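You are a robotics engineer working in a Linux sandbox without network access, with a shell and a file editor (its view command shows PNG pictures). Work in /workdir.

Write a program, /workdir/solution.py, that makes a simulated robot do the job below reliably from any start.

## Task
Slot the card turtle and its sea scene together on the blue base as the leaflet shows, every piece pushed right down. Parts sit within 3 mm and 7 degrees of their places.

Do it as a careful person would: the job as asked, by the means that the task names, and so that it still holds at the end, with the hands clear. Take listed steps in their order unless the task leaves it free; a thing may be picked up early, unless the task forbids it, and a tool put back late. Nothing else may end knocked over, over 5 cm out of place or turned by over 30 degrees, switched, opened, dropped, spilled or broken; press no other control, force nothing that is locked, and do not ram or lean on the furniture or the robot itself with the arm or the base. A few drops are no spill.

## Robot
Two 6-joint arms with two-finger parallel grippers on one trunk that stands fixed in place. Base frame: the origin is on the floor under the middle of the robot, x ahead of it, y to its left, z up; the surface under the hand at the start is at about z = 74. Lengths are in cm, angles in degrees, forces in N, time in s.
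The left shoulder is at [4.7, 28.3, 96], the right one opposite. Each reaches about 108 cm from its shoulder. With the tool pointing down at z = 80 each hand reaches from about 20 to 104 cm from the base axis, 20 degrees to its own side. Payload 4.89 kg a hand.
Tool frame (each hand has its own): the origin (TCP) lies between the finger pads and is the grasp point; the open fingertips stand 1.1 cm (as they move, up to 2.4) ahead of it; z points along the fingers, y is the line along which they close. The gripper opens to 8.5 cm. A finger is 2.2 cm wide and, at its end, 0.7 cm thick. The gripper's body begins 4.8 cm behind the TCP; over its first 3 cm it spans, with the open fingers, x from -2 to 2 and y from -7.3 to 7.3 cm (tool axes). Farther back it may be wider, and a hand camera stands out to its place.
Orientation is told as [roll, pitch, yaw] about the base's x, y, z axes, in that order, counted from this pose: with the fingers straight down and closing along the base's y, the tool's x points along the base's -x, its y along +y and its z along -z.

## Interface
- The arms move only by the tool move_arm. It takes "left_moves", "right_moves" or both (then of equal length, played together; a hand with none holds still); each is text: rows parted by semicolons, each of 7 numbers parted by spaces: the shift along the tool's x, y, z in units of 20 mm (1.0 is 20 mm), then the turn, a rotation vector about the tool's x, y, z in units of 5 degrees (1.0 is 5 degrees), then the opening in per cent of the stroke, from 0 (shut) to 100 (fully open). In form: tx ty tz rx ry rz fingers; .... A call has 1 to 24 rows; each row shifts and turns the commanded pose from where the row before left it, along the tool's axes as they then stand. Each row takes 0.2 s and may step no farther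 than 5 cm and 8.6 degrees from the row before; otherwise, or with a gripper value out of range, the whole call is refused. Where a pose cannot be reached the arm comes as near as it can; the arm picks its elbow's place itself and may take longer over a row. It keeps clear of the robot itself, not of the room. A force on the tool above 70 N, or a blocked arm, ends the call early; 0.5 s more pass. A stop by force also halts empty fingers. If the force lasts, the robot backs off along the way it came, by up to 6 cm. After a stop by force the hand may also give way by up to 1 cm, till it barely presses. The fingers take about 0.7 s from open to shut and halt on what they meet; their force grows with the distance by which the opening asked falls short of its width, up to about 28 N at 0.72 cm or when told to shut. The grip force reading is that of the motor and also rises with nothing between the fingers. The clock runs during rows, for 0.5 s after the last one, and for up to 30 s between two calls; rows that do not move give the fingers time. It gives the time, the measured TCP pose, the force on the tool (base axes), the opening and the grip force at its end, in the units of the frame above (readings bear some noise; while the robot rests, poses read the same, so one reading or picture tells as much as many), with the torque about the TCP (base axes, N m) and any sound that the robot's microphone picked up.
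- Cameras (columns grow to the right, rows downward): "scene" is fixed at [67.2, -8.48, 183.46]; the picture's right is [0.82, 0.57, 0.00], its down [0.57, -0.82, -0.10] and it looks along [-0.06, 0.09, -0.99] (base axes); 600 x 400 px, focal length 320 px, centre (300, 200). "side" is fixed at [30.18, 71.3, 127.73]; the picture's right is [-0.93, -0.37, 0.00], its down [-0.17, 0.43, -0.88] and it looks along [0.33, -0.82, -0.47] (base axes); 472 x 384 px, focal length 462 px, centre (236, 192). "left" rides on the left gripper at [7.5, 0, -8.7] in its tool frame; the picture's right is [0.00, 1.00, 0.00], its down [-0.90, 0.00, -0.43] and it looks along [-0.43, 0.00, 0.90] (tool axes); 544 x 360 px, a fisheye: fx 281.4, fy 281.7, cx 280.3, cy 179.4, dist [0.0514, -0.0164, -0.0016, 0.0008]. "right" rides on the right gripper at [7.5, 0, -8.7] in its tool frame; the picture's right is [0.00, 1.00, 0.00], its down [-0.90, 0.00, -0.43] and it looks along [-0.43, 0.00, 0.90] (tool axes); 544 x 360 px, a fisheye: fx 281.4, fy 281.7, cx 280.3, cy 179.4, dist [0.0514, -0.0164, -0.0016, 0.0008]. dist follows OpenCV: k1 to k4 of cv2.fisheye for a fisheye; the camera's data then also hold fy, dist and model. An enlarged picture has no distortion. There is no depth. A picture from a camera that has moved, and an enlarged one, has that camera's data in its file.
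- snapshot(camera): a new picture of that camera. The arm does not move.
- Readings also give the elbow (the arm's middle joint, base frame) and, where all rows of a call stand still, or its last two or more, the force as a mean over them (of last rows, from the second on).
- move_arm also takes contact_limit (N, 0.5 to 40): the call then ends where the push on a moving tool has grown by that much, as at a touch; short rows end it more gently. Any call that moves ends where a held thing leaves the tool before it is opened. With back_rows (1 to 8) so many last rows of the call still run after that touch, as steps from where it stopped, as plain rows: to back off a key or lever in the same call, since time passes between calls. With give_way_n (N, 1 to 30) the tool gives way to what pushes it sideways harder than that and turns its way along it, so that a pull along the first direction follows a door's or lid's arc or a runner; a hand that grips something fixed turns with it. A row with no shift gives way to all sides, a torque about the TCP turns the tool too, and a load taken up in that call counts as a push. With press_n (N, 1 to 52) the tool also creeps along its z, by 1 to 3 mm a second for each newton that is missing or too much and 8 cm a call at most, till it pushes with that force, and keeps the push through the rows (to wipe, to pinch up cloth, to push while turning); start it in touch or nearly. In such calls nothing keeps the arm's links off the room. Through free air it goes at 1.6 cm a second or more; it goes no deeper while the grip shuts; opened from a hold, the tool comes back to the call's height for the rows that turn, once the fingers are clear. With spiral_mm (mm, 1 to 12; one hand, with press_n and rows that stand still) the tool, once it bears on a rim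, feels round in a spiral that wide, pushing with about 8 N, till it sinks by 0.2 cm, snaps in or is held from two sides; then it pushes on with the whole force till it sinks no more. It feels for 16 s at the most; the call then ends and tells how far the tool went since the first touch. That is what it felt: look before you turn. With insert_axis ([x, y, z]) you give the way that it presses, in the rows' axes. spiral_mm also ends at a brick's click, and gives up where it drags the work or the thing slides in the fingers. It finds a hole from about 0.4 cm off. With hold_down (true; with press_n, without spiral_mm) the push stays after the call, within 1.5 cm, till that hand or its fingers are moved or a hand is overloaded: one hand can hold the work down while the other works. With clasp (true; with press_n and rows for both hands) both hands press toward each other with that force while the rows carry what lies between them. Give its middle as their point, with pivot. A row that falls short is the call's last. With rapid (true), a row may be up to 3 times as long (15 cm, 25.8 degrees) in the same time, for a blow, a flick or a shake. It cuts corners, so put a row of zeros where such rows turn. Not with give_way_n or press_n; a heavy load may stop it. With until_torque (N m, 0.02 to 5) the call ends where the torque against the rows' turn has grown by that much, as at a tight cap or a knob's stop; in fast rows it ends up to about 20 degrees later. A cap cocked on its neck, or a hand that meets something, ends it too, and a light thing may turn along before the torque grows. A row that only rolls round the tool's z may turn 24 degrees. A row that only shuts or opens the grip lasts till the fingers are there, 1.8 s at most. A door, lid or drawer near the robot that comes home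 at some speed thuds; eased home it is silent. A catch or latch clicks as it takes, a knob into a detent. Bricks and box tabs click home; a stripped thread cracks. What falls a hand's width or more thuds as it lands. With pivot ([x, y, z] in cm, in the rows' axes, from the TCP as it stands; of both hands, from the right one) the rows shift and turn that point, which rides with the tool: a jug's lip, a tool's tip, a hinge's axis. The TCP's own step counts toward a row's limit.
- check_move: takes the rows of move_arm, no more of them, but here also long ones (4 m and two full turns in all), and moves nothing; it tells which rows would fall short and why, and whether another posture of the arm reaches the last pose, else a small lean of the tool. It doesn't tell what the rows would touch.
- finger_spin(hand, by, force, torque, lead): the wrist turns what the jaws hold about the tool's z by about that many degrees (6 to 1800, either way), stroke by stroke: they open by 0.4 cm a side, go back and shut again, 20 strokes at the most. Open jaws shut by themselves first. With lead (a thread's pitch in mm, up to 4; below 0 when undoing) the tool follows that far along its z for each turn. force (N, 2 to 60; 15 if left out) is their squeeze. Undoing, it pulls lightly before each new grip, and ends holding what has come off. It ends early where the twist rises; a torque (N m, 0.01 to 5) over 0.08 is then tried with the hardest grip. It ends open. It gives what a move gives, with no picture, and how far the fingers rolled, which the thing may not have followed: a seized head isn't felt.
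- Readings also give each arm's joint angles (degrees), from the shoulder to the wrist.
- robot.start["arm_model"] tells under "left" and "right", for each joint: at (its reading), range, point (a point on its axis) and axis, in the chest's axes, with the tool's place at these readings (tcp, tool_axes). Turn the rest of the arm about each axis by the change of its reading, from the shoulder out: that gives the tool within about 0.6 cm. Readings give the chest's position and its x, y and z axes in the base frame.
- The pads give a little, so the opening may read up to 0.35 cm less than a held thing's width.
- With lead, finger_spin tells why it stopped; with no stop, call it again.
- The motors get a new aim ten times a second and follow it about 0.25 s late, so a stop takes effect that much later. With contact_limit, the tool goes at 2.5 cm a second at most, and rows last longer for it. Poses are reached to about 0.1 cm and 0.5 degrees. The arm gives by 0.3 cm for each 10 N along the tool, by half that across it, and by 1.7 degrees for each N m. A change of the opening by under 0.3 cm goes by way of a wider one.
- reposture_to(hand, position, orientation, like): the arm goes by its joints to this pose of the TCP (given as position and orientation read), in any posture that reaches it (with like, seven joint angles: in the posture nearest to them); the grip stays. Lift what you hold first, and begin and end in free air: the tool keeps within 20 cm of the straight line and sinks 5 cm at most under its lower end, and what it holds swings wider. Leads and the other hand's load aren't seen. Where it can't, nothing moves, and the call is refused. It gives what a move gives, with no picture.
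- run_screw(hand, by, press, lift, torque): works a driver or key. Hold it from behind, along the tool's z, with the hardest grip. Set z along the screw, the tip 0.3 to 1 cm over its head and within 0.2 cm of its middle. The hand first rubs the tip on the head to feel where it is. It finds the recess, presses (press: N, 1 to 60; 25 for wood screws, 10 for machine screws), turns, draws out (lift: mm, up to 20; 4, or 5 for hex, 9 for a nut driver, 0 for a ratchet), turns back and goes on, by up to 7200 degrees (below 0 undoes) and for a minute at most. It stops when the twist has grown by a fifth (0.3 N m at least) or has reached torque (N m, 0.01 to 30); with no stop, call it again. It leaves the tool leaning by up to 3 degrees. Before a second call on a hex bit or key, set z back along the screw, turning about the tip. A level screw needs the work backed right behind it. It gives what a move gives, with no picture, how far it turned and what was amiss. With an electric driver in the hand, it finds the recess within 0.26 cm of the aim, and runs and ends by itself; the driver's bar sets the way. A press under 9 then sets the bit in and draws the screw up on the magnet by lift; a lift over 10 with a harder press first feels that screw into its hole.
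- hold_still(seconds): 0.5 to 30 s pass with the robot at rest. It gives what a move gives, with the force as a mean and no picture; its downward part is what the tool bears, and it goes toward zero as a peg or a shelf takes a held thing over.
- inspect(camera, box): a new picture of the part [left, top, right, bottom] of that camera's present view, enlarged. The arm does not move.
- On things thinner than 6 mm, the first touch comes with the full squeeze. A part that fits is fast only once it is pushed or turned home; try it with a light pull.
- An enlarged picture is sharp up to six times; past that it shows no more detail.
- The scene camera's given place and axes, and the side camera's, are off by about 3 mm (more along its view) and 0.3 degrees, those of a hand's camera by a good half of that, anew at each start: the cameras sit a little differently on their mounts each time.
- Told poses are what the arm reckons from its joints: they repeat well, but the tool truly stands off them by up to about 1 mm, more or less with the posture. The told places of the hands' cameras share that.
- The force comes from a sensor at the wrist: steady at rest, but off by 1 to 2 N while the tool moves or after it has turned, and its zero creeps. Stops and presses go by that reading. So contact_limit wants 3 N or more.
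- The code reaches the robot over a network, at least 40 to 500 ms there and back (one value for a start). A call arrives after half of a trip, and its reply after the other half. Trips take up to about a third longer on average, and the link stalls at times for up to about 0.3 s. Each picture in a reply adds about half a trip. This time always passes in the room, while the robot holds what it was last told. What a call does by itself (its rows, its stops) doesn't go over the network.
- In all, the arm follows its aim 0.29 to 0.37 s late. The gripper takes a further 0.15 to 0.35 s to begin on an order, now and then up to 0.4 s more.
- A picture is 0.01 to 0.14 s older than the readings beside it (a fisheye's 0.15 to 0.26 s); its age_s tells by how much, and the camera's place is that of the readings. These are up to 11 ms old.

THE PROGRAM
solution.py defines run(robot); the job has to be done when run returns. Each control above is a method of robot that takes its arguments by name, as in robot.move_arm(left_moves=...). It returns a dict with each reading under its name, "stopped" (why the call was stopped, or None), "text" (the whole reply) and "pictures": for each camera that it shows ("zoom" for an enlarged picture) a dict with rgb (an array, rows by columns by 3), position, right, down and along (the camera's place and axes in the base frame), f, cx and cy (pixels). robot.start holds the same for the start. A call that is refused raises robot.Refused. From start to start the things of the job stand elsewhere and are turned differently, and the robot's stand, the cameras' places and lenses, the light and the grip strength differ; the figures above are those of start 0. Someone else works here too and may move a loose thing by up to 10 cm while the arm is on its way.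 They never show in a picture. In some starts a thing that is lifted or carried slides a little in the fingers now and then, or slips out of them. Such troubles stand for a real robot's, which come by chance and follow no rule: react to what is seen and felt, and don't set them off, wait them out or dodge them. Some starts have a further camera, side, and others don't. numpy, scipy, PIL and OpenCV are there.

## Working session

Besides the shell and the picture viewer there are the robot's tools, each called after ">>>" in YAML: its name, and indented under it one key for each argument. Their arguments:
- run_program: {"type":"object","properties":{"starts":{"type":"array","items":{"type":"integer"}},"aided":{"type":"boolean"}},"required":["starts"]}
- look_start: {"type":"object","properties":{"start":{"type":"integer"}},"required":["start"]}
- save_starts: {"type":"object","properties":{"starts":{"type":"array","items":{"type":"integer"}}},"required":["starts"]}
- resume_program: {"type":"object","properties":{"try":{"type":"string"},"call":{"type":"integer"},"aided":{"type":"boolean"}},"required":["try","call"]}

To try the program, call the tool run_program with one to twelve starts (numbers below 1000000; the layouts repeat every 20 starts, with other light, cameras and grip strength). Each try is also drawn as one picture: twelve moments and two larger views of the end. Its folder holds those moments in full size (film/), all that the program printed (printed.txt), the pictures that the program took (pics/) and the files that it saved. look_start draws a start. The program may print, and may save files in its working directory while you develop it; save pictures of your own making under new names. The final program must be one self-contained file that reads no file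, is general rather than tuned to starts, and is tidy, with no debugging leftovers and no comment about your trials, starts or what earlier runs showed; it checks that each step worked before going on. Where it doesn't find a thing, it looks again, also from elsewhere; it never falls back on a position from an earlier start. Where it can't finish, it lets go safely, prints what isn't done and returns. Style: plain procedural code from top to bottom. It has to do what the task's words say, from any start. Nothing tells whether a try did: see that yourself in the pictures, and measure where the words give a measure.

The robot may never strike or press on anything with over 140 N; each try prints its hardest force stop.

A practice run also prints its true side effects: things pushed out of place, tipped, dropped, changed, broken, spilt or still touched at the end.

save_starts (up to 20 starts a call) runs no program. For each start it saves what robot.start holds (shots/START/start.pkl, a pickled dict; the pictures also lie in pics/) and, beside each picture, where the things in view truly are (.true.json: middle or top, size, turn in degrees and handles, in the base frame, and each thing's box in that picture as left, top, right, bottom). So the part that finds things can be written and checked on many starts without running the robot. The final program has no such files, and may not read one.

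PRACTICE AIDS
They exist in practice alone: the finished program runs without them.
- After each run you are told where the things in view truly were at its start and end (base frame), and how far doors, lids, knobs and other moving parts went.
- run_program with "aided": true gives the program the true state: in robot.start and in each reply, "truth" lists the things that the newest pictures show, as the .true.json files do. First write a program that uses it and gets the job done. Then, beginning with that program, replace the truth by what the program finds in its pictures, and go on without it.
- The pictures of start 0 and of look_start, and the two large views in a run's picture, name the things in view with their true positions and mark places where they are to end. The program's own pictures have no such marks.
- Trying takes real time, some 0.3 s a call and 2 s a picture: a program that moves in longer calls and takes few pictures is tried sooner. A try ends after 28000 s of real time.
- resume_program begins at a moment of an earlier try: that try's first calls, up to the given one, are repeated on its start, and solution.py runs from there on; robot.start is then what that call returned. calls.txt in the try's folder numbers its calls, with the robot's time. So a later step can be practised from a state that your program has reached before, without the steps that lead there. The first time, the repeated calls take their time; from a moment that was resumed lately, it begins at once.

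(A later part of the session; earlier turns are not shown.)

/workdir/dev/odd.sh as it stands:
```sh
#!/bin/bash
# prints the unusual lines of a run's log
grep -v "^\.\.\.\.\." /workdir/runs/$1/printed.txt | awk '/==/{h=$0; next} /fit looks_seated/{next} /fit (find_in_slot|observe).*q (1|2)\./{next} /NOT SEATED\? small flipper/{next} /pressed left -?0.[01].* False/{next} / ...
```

```bash
cd /workdir && dev/odd.sh 016_start21 170 | head -70
```

```text
 161 == long rib [0. 0.] v21 real 334
 190 DROP [-4.48 -0.01 14.74]
long rib: dropped on purpose
 225 search [-18.67 5.87 1. ] v24 q 0.68 s 0.10 mid [-3.88 0.1 3.86] u[ 1. -0.01 0.02] n[-0.01 -1. 0 ] [[-3.82, 0.03, 3.86]), 0)]
 257 search [-3.88 0.1 3.86] v28 q 1.09 s 0.27 mid [-3.97 0.08 3.81] u[ 1. 0 0.] n[0 -1. -0.] [[-3.82, 0.03, 3.86]), 0)]
 257 plan left cost 0.48 width 0.3 depth 1.90 lean 0 tip [-0.5 5.01 0 ] ax [ 0. -1. -0.] open 2.0
 272 took [-0.04 -0.02 0.07 -0.1 0.15 0.27] 0.28 [0.7, -0.4, 0.6]
 295 == short rib [ 0. -3.] v31 real 551
 321 DROP [33.31 -1.03 8.52]
short rib: dropped on purpose
 357 search [33.02 -0.53 1. ] v34 q 0.77 s 0.26 mid [32.76 -0.9 3.44] u[ 1. 0. -0.01] n[ 0. -1. 0.] [[32.88, -0.98, 3.47]), 0)]
 390 search [32.76 -0.9 3.44] v38 q 1.04 s 0.25 mid [32.77 -0.95 3.47] u[1. 0. 0.01] n[ 0. -1. -0.01] [[32.88, -0.98, 3.47]), 0)]
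 390 plan right cost 0.18 width 0.3 depth 2.90 lean 1 tip [ 0.5 3.21 0 ] ax [ 0. -1. -0.] open 2.0
 406 took [ 0. -0.04 -0.04 0.16 0.13 -0.05] 0.28 [-0.4, 0.3, 0.0]
 483 == medium arch [-2.7 0. ] v44 real 883
 508 DROP [-31.32 -5.35 10.38]
medium arch: dropped on purpose
 542 search [-32.3 -5.53 1. ] v47 q 1.27 s 0.44 mid [-29.98 -5. 3.17] u[-0.99 -0.16 0. ] n[-0.16 0.99 0. ] [[-29.82, -5.07, 3.15]), 0)]
 576 search [-29.98 -5. 3.17] v51 q 1.80 s 0.44 mid [-29.99 -5.02 3.2 ] u[0.99 0.16 0. ] n[ 0.16 -0.99 0. ] [[-29.82, -5.07, 3.15]), 0)]
 576 plan left cost 0.50 width 0.3 depth 2.90 lean 0 tip [-1.5 3.61 0 ] ax [ 0. -1. -0.] open 2.0
 591 took [-0.04 -0.01 0. 0.11 0.09 -0.13] 0.32 [0.3, 0.7, 0.6]
 686 == small arch [-5.4 0. ] v57 real 1261
 712 stop ['build', 'insert', 'travel'] left stopped in row 1 (left hand): the held thing left the tool [-30.73 -11.5 10.43] 0.0
small arch: the left hand stopped in row 1 (left hand): the held thing left the tool; the commanded pose is now the measured one
 739 search [-31.49 -11.52 1. ] v60 q 0.69 s 0.52 mid [-32.03 -14.49 -0.72] u[ 1. -0.02 -0.03] n[-0.01 0.65 -0.76] [[-31.92, -14.58, -0.63]), 125)]
 771 search [-32.03 -14.49 -0.72] v64 q 1.97 s 1.53 mid [-32.1 -14.52 -0.64] u[ 1. -0.03 -0.02] n[ 0. 0.57 -0.82] [[-31.92, -14.58, -0.63]), 125)]
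 771 plan None
 771 drag
 809 search [-34.1 -14.52 1. ] v67 q 0.71 s 0.52 mid [-32.85 -14.45 -0.74] u[-1. 0.03 -0.01] n[-0.02 -0.65 0.76] [[-32.72, -14.58, -0.63]), 126)]
 842 search [-32.85 -14.45 -0.74] v71 q 1.94 s 1.49 mid [-32.84 -14.49 -0.64] u[-1. 0.03 0.02] n[0 -0.58 0.81] [[-32.72, -14.58, -0.63]), 126)]
 842 plan None
 842 drag
 880 search [-34.84 -14.49 1. ] v74 q 0.72 s 0.54 mid [-33.52 -14.51 -0.74] u[-1. 0.03 0.01] n[-0.01 -0.63 0.77] [[-33.32, -14.58, -0.63]), 125)]
 913 search [-33.52 -14.51 -0.74] v78 q 1.87 s 1.43 mid [-33.52 -14.53 -0.67] u[-1. 0.03 0.02] n[0 -0.57 0.82] [[-33.32, -14.58, -0.63]), 125)]
 913 plan None
 913 drag
 950 search [-35.52 -14.53 1. ] v81 q 0.72 s 0.54 mid [-34.01 -14.63 -0.78] u[-1. 0.02 0.01] n[0 -0.61 0.79] [[-33.82, -14.68, -0.73]), 124)]
 983 search [-34.01 -14.63 -0.78] v85 q 1.93 s 1.53 mid [-34. -14.65 -0.68] u[ 1. -0.02 -0.01] n[ 0. 0.56 -0.83] [[-33.82, -14.68, -0.73]), 124)]
 983 plan None
 983 drag
1020 search [-36. -14.65 1. ] v88 q 0.74 s 0.56 mid [-34.93 -14.61 -0.76] u[-1. 0.02 0. ] n[-0.01 -0.62 0.79] [[-34.72, -14.68, -0.73]), 124)]
1053 search [-34.93 -14.61 -0.76] v92 q 1.78 s 1.39 mid [-34.91 -14.62 -0.69] u[ 1. -0.02 -0.02] n[0 0.56 -0.83] [[-34.72, -14.68, -0.73]), 124)]
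1053 plan None
1053 drag
1089 search [-32.91 -14.62 1. ] v95 q 0.69 s 0.54 mid [-33.8 -14.56 -0.78] u[-1. 0.01 -0.01] n[-0.01 -0.65 0.76] [[-33.62, -14.68, -0.63]), 125)]
1121 search [-33.8 -14.56 -0.78] v99 q 1.87 s 1.47 mid [-33.77 -14.56 -0.66] u[-1. 0.01 0. ] n[0 -0.57 0.82] [[-33.62, -14.68, -0.63]), 125)]
1121 plan None
1121 drag
1158 search [-35.77 -14.56 1. ] v102 q 0.72 s 0.53 mid [-34.61 -14.52 -0.75] u[-1. 0. -0.01] n[-0.01 -0.63 0.77] [[-34.42, -14.68, -0.63]), 125)]
1191 search [-34.61 -14.52 -0.75] v106 q 1.79 s 1.40 mid [-34.59 -14.56 -0.66] u[-1. 0. -0.] n[0 -0.57 0.82] [[-34.42, -14.68, -0.63]), 125)]
1191 plan None
1191 drag
1228 search [-36.59 -14.56 1. ] v109 q 0.75 s 0.56 mid [-35.35 -14.57 -0.81] u[-1. 0. -0.] n[0 -0.62 0.78] [[-35.12, -14.68, -0.63]), 124)]
1260 search [-35.35 -14.57 -0.81] v113 q 1.99 s 1.54 mid [-35.33 -14.59 -0.69] u[-1. 0. -0.] n[0 -0.56 0.83] [[-35.12, -14.68, -0.63]), 124)]
1260 plan None
1260 drag
1298 search [-33.33 -14.59 1. ] v116 q 0.71 s 0.52 mid [-34.12 -14.51 -0.75] u[-1. 0. -0.01] n[-0.01 -0.63 0.77] [[-33.92, -14.58, -0.63]), 125)]
1331 search [-34.12 -14.51 -0.75] v120 q 1.83 s 1.42 mid [-34.13 -14.54 -0.65] u[-1. 0 -0.] n[0 -0.57 0.82] [[-33.92, -14.58, -0.63]), 125)]
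1331 plan None
1331 drag
1369 search [-36.13 -14.54 1. ] v123 q 0.78 s 0.58 mid [-35.18 -14.51 -0.72] u[-1. 0 -0.01] n[-0.01 -0.63 0.78] [[-35.02, -14.58, -0.63]), 125)]
1402 search [-35.18 -14.51 -0.72] v127 q 1.88 s 1.45 mid [-35.17 -14.52 -0.65] u[1. 0.01 0.01] n[ 0. 0.58 -0.82] [[-35.02, -14.58, -0.63]), 125)]
1402 plan None
1402 drag
1439 search [-33.17 -14.52 1. ] v130 q 0.69 s 0.51 mid [-33.94 -14.46 -0.74] u[-1. 0.01 0. ] n[-0.01 -0.64 0.76] [[-33.82, -14.58, -0.63]), 126)]
1472 search [-33.94 -14.46 -0.74] v134 q 1.82 s 1.38 mid [-33.92 -14.46 -0.64] u[ 1. -0.01 -0.01] n[ 0. 0.58 -0.81] [[-33.82, -14.58, -0.63]), 126)]
1472 plan None
1472 drag
1510 search [-35.92 -14.46 1. ] v137 q 0.76 s 0.56 mid [-34.75 -14.46 -0.75] u[-1. 0.02 0 ] n[-0.01 -0.65 0.76] [[-34.52, -14.58, -0.63]), 126)]
1544 search [-34.75 -14.46 -0.75] v141 q 1.94 s 1.47 mid [-34.71 -14.46 -0.65] u[-1. 0.01 0.01] n[0 -0.58 0.81] [[-34.52, -14.58, -0.63]), 126)]
```

```bash
cd /workdir && for s in 22 23 24 25 27 28; do echo "#### $s"; dev/odd.sh 016_start$s 150 | grep -v "search \[.* 1\. \]\|on purpose" | sed 's/ search \[[^]]*\]//; s/\[\[.*//'; done
```

```text
#### 22
 219 == large arch [0. 0.] v27 real 491
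 254 pressed left 1.86 False [-0.04 0. -1.85 0.09 -0.5 0.08]
 266 == medium arch [-2.7 0. ] v31 real 600
 288 DROP [-18.51 -2.12 12.91]
 347 v38 q 1.65 s 0.47 mid [-17.14 -3.02 4. ] u[ 0.53 -0.7 -0.49] n[-0.79 -0.61 0.02] 
 347 plan left cost 0.97 width 0.3 depth 2.90 lean 29 tip [-1.5 3.61 0 ] ax [ 0. -1. -0.] open 2.0
 361 took [ 0.07 -0.04 -0.01 -0.07 -0.03 0.23] 0.32 [-0.6, -0.5, -0.1]
 880 == coral [ 0.4 -10.1] v78 real 2017
 907 DROP [16.88 -8.69 6.99]
 967 plan right cost 1.00 width 0.3 depth 3.40 lean 36 tip [ 0.5 0.71 0 ] ax [ 0. -1. -0.] open 2.0
 981 took [-0.07 0.02 -0.01 -0.04 0.29 -0.08] 0.28 [0.1, 0.1, 0.0]
1037 == fish [ 10.6 -10.1] v91 real 2397
All pieces are in place.
real 2541.5026965141296
#### 23
 71 == short rib [0. 3.] v18 real 226
 120 DROP [-32.67 0.95 8.03]
 179 v25 q 0.83 s 0.22 mid [-32.66 0.92 3.51] u[1. 0. 0.] n[ 0. -1. 0.01] 
 179 plan left cost 0.09 width 0.3 depth 3.40 lean 1 tip [ 0. 2.71 0 ] ax [ 0. -1. -0.] open 2.0
 190 took [ 0.02 0.03 -0.08 0.13 -0.05 -0.16] 0.28 [0.4, 0.3, 0.1]
 210 == long rib [0. 0.] v28 real 435
 232 DROP [-33.39 0.41 14.82]
 292 v35 q 1.49 s 0.88 mid [-32.89 -2.75 2.28] u[-1. 0.02 0.03] n[0.04 0.58 0.82] 
 292 plan left cost 5.83 width 0.3 depth 1.90 lean 19 tip [-6.5 3.81 0 ] ax [ 0. -1. -0.] open 3.8
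long rib: the left hand missed it
 356 v42 q 1.48 s 0.87 mid [-32.93 -2.79 2.31] u[ 1. 0.01 -0.02] n[-0.01 -0.58 -0.81] 
 356 plan left cost 5.84 width 0.3 depth 2.40 lean 19 tip [ 6.5 3.31 0 ] ax [ 0. -1. -0.] open 3.8
long rib: the left hand missed it
 425 v49 q 1.44 s 0.93 mid [-32.9 -2.63 2.18] u[ 1. 0.05 0 ] n[ 0.03 -0.53 -0.85] 
 425 plan left cost 6.27 width 0.3 depth 2.40 lean 24 tip [-7.26 1.99 0 ] ax [ 0.26 -0.97 0 ] open 3.8
long rib: the left hand missed it
 488 v56 q 1.48 s 0.85 mid [-32.83 -2.83 2.29] u[ 1. 0. -0.05] n[-0.04 -0.59 -0.8 ] 
 488 plan left cost 6.00 width 0.3 depth 2.40 lean 18 tip [ 6.5 3.31 0 ] ax [ 0. -1. -0.] open 3.8
long rib: the left hand missed it
 551 v63 q 1.47 s 0.87 mid [-32.91 -2.79 2.34] u[-1. -0.03 0.01] n[-0.01 0.58 0.81] 
 551 plan left cost 6.25 width 0.3 depth 2.40 lean 19 tip [-6.5 3.31 0 ] ax [ 0. -1. -0.] open 3.8
long rib: the left hand missed it
 620 v70 q 1.49 s 0.93 mid [-32.88 -2.63 2.15] u[ 1. 0.08 0 ] n[ 0.04 -0.53 -0.85] 
 620 plan left cost 6.32 width 0.3 depth 2.40 lean 30 tip [ 5.13 2.88 0 ] ax [-0.5 -0.87 0 ] open 3.8
long rib: the left hand missed it
 687 v77 q 1.53 s 1.23 mid [-32.99 -1.62 0.14] u[ 1. 0.05 0 ] n[0 0 -1.] 
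 687 plan left cost 4.43 width 4.4 depth 0.15 lean 0 tip [0 -1.4 0.28] ax [0. 0. 1.] open 5.8
 706 took [ 0.05 -0.04 0.08 -0.03 0.11 0.07] 4.4 [-0.1, 0.7, 2.2]
 708 meet [-19.71 -4.62 8.91] lean 45 taker tip [-0.5 3.41 0 ] [ 0. -1. -0.]
 733 handed over
 842 == medium arch [-2.7 0. ] v86 real 1513
 862 DROP [-16.31 -3.39 12.74]
 917 v93 q 1.71 s 0.61 mid [-15.4 -2.25 3.18] u[-0.62 -0.78 0. ] n[-0.78 0.62 0. ] 
 917 plan left cost 0.54 width 0.3 depth 2.90 lean 0 tip [ 1.5 3.61 0 ] ax [ 0. -1. -0.] open 2.0
 931 took [-0.06 -0.01 -0.01 -0.02 -0.27 0.13] 0.32 [-0.1, 0.0, 0.4]
 964 == medium arch [2.7 0. ] v96 real 1721
 985 DROP [12.06 -0.96 12.96]
1039 v103 q 2.05 s 1.75 mid [10.93 -3.11 0.09] u[-0.17 0.99 0 ] n[0 0. 1.] 
1039 plan right cost 4.33 width 6.4 depth 0.15 lean 0 tip [-2.14 2.95 -0.66] ax [ 0. 0. -1.] open 7.8
1057 took [-0.08 0.26 0.07 -0.89 -0.17 -0.48] 6.36 [-5.1, 5.3, 14.7]
1059 off ['build', 'pick_up'] right [11.31 -5.19 4.71] [ 0.1 -0.23 0.62 1. 0.1 0.2 ]
1059 meet [24.5 -4.17 6.09] lean 45 taker tip [ 1.5 3.51 0 ] [ 0. -1. -0.]
1080 handed over
1579 == fish [ 10.6 -10.1] v146 real 3117
All pieces are in place.
real 3234.3774416446686
#### 24
 137 == long rib [0. 0.] v21 real 328
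 159 stop ['build', 'insert', 'travel'] left stopped in row 3 (left hand): the held thing left the tool [-33.55 8.17 14.4 ] 0.0
long rib: the left hand stopped in row 3 (left hand): the held thing left the tool; the commanded pose is now the measured one
 215 v28 q 1.09 s 0.23 mid [-32.89 11.45 2.91] u[ 1. 0 0.] n[0 -1. -0.05] 
 215 plan left cost 0.13 width 0.3 depth 3.40 lean 3 tip [-0.5 3.51 0 ] ax [ 0. -1. -0.] open 2.2
 375 == medium arch [2.7 0. ] v40 real 785
 396 DROP [18.69 -4. 12.7 ]
 452 v47 q 1.82 s 0.54 mid [19.39 -2.95 3.2 ] u[0.79 0.61 0. ] n[ 0.6 -0.78 0.16] 
 452 plan right cost 0.57 width 0.3 depth 2.90 lean 9 tip [-1.5 3.61 0 ] ax [ 0. -1. -0.] open 2.0
 464 took [0 -0.02 0.02 -0.08 -0.12 -0.05] 0.32 [0.2, 0.2, 0.3]
 498 == small arch [-5.4 0. ] v50 real 1024
 521 DROP [-12.74 -2.47 13.21]
 575 v57 q 1.77 s 1.52 mid [-16.29 -2.81 0.11] u[-0.18 -0.98 0 ] n[ 0. 0 -1.] 
 575 plan left cost 5.42 width 5.5 depth 0.15 lean 0 tip [0.86 2.55 0.48] ax [0. 0. 1.] open 6.9
 595 took [-0.01 -0.01 0.05 -0.19 0.02 -0.17] 5.53 [-0.1, -0.4, 2.0]
 597 meet [-22.67 8.52 5.57] lean 45 taker tip [-1.5 4.01 0 ] [ 0. -1. -0.]
 621 handed over
 658 == small arch [5.4 0. ] v60 real 1347
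 680 stop ['build', 'insert', 'travel'] right stopped in row 4 (right hand): the held thing left the tool [24.52 -7.55 11.68] 0.0
small arch: the right hand stopped in row 4 (right hand): the held thing left the tool; the commanded pose is now the measured one
 736 v67 q 1.72 s 0.41 mid [ 30.49 -11. 2.66] u[-1. -0.1 0 ] n[-0.1 1. 0 ] 
 736 plan right cost 0.77 width 0.3 depth 2.40 lean 0 tip [ 1.5 3.11 0 ] ax [ 0. -1. -0.] open 2.0
 749 took [ 0.02 0.06 0. -0.25 0.15 -0.14] 0.29 [0.0, 0.2, 0.5]
 752 DROP [25.93 -9.55 9.14]
 806 v74 q 1.72 s 0.42 mid [27.39 -9.82 2.69] u[ 0.99 -0.11 0. ] n[-0.11 -0.99 0. ] 
 806 plan right cost 0.77 width 0.3 depth 2.40 lean 0 tip [ 1.5 3.11 0 ] ax [ 0. -1. -0.] open 2.0
 818 took [ 0.01 0. 0.08 -0.08 0.09 -0.03] 0.32 [0.3, 0.0, 0.2]
1035 == small flipper [ 5. -7.3] v93 real 2185
1054 stop ['build', 'pick_up'] left stopped in row 6 (left hand): the held thing left the tool [-22.93 -11.61 6.12] 0.0
small flipper: the left hand stopped in row 6 (left hand): the held thing left the tool; the commanded pose is now the measured one
1106 v100 q 1.88 s 0.45 mid [-23.31 -11.58 0.87] u[ 1. 0 -0.02] n[0 -1. 0.03] 
1106 plan left cost 0.96 width 0.3 depth 1.40 lean 2 tip [ 1.5 1.31 0 ] ax [ 0. -1. -0.] open 1.6
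1238 == coral [ 0.4 -10.1] v112 real 2627
1261 DROP [33.84 -4.24 7.03]
1320 v119 q 1.93 s 0.48 mid [33.35 -4.3 2.49] u[-1. 0.01 0 ] n[ 0.01 1. 0 ] []
1320 plan right cost 0.33 width 0.3 depth 3.40 lean 0 tip [ 0.5 0.71 0 ] ax [ 0. -1. -0.] open 2.0
1333 took [ 0.02 0.01 0.03 -0.15 0.04 -0.14] 0.29 [0.1, -0.1, 0.3]
1343 fit observe coral [-0.16 -0.07 0 0 0 -3.6 ] q 0.63 s 0.24 v120
1385 == fish [ 10.6 -10.1] v125 real 2923
All pieces are in place.
real 3083.4940371513367
#### 25
 258 == large arch [0. 0.] v27 real 558
 312 pressed left 1.79 False [-0.12 0.01 -1.69 0.11 -2.95 0.27]
 499 == small arch [5.4 0. ] v40 real 1062
 527 DROP [25.36 -7.89 11.52]
 594 v47 q 1.50 s 0.33 mid [24.15 -8.46 2.64] u[-0.9 -0.43 0 ] n[-0.43 0.9 0 ] 
 594 plan right cost 0.86 width 0.3 depth 2.40 lean 0 tip [-1.5 3.11 0 ] ax [ 0. -1. -0.] open 2.0
 608 took [-0.04 0.04 0.02 -0.04 -0.18 -0.03] 0.31 [0.2, 0.4, -0.9]
 613 stop ['build', 'insert', 'travel'] right stopped in row 1 (right hand): the held thing left the tool [25.46 -7.85 10.32] 0.0
small arch: the right hand stopped in row 1 (right hand): the held thing left the tool; the commanded pose is now the measured one
 670 v54 q 1.53 s 0.33 mid [24.26 -8.43 2.61] u[-0.91 -0.42 0 ] n[-0.42 0.91 0 ] 
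 670 plan right cost 0.81 width 0.3 depth 2.40 lean 0 tip [-1.5 3.11 0 ] ax [ 0. -1. -0.] open 2.0
 684 took [ 0.02 -0.03 0.02 0.07 -0.08 -0.35] 0.31 [-0.7, 0.0, -0.1]
 961 == small flipper [ 5. -7.3] v73 real 2000
 991 DROP [ 2.94 -8.67 7.11]
1065 v80 q 1.81 s 0.50 mid [ 2.51 -8.66 1.82] u[ 1. -0.05 -0.03] n[-0.05 -1. 0.02] 
1065 plan right cost 0.77 width 0.3 depth 1.40 lean 2 tip [ 0.5 1.31 0 ] ax [ 0. -1. -0.] open 2.0
1080 took [ 0.02 0. 0.01 -0.03 0.01 -0.32] 0.31 [-0.1, 0.0, 0.0]
1311 == fish [ 10.6 -10.1] v98 real 2793
1337 DROP [19.6 -1.8 6.04]
1406 v105 q 1.71 s 0.47 mid [19.14 -1.92 2.26] u[ 1. 0. -0.01] n[ 0. -1. 0.02] []
1406 plan right cost 0.24 width 0.3 depth 2.90 lean 1 tip [ 0.5 0.81 0 ] ax [ 0. -1. -0.] open 2.0
1421 took [-0.06 -0.04 0 0. -0.17 -0.14] 0.27 [0.2, 0.0, 0.6]
1477 NOT SEATED? coral
All pieces are in place.
real 3145.877759218216
#### 27
 468 == tail [9.6 0. ] v45 real 1014
 491 DROP [10.48 -0.63 10.33]
 547 v52 q 1.97 s 0.53 mid [10.6 -0.61 1.9 ] u[ 1. 0 -0.01] n[0 -1. 0.02] 
 547 plan right cost 0.65 width 0.3 depth 1.90 lean 1 tip [ 0. 1.01 0 ] ax [ 0. -1. -0.] open 2.0
 567 took [ 0.07 -0.02 -0.04 -0.07 -0.16 0.05] 0.27 [0.5, -0.4, 0.9]
 736 == sign [ 0. 10.1] v68 real 1558
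 757 DROP [24.44 10.14 13.19]
 817 plan right cost 3.67 width 1.8 depth 0.54 lean 5 tip [ 0.02 5.6 -0.43] ax [ 0. 0. -1.] open 3.2
 834 took [0 -0.01 -0.01 0.11 -0.16 0.02] 1.79 [-0.8, 1.0, 1.4]
 836 meet [25.78 -9.01 2.81] lean 45 taker tip [ 0. 7.81 0 ] [ 0. -1. -0.]
 861 handed over
 891 == seaweed [-10.8 10.1] v78 real 1876
 911 DROP [-15.75 10.94 11.41]
 968 v85 q 1.14 s 0.29 mid [-15.7 10.9 3.8] u[-1. 0. 0.] n[ 0. 1. -0.] 
 968 plan left cost 0.38 width 0.3 depth 3.40 lean 0 tip [ 0. 6.11 0 ] ax [ 0. -1. -0.] open 2.0
 980 took [ 0.01 0.03 -0.02 -0.03 -0.1 -0.03] 0.27 [0.4, 0.3, -0.1]
1098 == fish [ 10.6 -10.1] v97 real 2354
1153 NOT SEATED? tail
All pieces are in place.
real 2483.385775089264
#### 28
 292 == medium arch [2.7 0. ] v33 real 632
 339 NOT SEATED? medium arch
 342 NOT SEATED? medium arch
 384 v43 q 1.55 s 0.34 mid [2.81 0.09 3.19] u[-0.01 1. 0 ] n[1. 0.01 0. ] 
 384 == small arch [-5.4 0. ] v44 real 812
small arch: it is not in the left hand
 459 v51 q 1.28 s 0.25 mid [-32.26 -11.63 1.7 ] u[1. 0. 0.] n[ 0. -1. -0.] 
 480 DROP [-16.54 -5.52 12.68]
 532 v58 q 1.88 s 1.64 mid [-13.31 -6.18 0.13] u[-0.58 -0.81 0 ] n[ 0. 0 1.] 
 532 plan left cost 4.58 width 5.2 depth 0.15 lean 0 tip [-2.25 2.37 -0.4 ] ax [ 0. 0. -1.] open 6.6
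 553 took [0 0.01 0.04 -0.11 -0.21 0.16] 5.2 [-0.5, -0.7, 2.5]
 555 meet [-29.26 5.39 9.11] lean 45 taker tip [ 1.5 3.01 0 ] [ 0. -1. -0.]
 576 handed over
 615 == small arch [5.4 0. ] v61 real 1293
 636 DROP [22.28 -6.47 11.98]
 690 v68 q 1.90 s 1.27 mid [23.38 -9.38 1.37] u[0.91 0.42 0. ] n[ 0.2 -0.43 -0.88] 
 690 plan right cost 3.51 width 0.3 depth 1.90 lean 26 tip [ 2.5 3.41 0 ] ax [ 0. -1. -0.] open 3.8
small arch: the right hand missed it
 704 off ['build', 'back_off'] right [ 27.36 -12.01 8.45] [ 0. 0.34 0.43 -1.5 0.01 0.47]
 748 v75 q 1.90 s 1.32 mid [23.26 -9.19 1.28] u[0.91 0.42 0. ] n[ 0.18 -0.39 -0.9 ] 
 748 plan right cost 4.41 width 0.3 depth 1.40 lean 28 tip [ 2. 4.11 0 ] ax [ 0. -1. -0.] open 3.8
small arch: the right hand missed it
 808 v82 q 1.98 s 1.64 mid [22.72 -8.79 0.09] u[-0.98 -0.21 0. ] n[ 0. 0 1.] 
 808 plan None
 808 drag
 870 v89 q 2.04 s 1.72 mid [26.15 -8.36 0.09] u[0.98 0.2 0. ] n[ 0. 0. -1.] 
 870 plan right cost 4.54 width 5.2 depth 0.15 lean 0 tip [2.25 2.37 0.4 ] ax [0. 0. 1.] open 6.6
 886 took [-0.06 0.02 -0.1 -0.01 -0.12 0.17] 5.15 [0.2, 0.0, 1.9]
 888 meet [24.2 -1.9 6.24] lean 45 taker tip [-1.5 3.01 0 ] [ 0. -1. -0.]
 907 handed over
 977 == tail [9.6 0. ] v95 real 2019
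 999 DROP [14.84 -4.59 10.26]
1054 v102 q 1.85 s 0.49 mid [15.94 -4.6 0.35] u[ 0.78 -0.02 -0.62] n[0 -1. 0.03] 
1054 plan right cost 2.14 width 0.3 depth 1.40 lean 41 tip [-0.5 1.31 0 ] ax [ 0. -1. -0.] open 2.9
1075 took [-0.03 -0.03 -0.03 -0.14 0.04 0.25] 0.29 [-0.8, 0.8, 0.8]
1177 == large flipper [-4.6 -7.3] v112 real 2476
1200 meet [-21.09 -5.03 13.82] lean 53 taker tip [-2.35 -0.92 0 ] [-0.97 0.26 0 ]
1218 handed over
1223 meet [25.72 -6.02 10.78] lean 52 taker tip [ 0. 1.01 0 ] [ 0. -1. -0.]
1241 handed over
1294 == sign [ 0. 10.1] v118 real 2720
1314 DROP [32.98 10.18 13.13]
1373 v125 q 1.86 s 0.48 mid [32.98 11.54 5.05] u[1. 0. 0.] n[ 0. -1. 0.] []
1536 == fish [ 10.6 -10.1] v140 real 3259
All pieces are in place.
real 3349.5667049884796
```

```bash
cd /workdir && ls && wc -l src/* dev/* && cat dev/build.sh
```

```text
dev
pics
runs
shots
solution.py
src
src_bak_014
start0
       74 src/a_geometry.py
      189 src/b_kit.py
      141 src/c_robot.py
      107 src/d_base.py
      206 src/e_vision.py
      108 src/f_clear.py
      169 src/g_grips.py
      178 src/h_look.py
      207 src/i_handle.py
      133 src/j_run.py
   570401 dev/avg.pkl
       47 dev/ba.py
        5 dev/build.sh
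       56 dev/common.py
       19 dev/data.py
      108 dev/e1.py
      108 dev/e2.py
       22 dev/e3.py
       70 dev/e4.py
       28 dev/e5.py
       27 dev/e6.py
       67 dev/lib0.py
       85 dev/log.py
        3 dev/odd.sh
      139 dev/strokes.pkl
        9 dev/sub.py
        8 dev/t_anchor.py
        7 dev/t_arm.py
       26 dev/t_avg.py
       14 dev/t_cal.py
       32 dev/t_col.py
       20 dev/t_fit.py
       27 dev/t_flat.py
       12 dev/t_hand.py
        8 dev/t_hunt.py
       15 dev/t_plan.py
       19 dev/t_reach.py
       16 dev/t_recal.py
       15 dev/t_set.py
       15 dev/t_survey.py
       11 dev/t_tray.py
       10 dev/tilts.py
       21 dev/trace.py
       30 dev/trace2.py
       14 dev/v1.py
       15 dev/v2.py
        7 dev/v3.py
        8 dev/v4.py
       14 dev/v5.py
       20 dev/viz.py
   573090 total
#!/bin/bash
# usage: build.sh final | build.sh dev 'DROP expr' VERBOSE SEED
cd /workdir; cat src/*.py > solution.py
if [ "$1" = dev ]; then cat dev/log.py >> solution.py; echo "DROP = lambda p: ${2:-0}; VERBOSE = ${3:-0}; SEED = ${4:-0}" >> solution.py; fi
python -c "import ast;ast.parse(open('/workdir/solution.py').read())" && python -m pyflakes solution.py 2>/dev/null | head
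```

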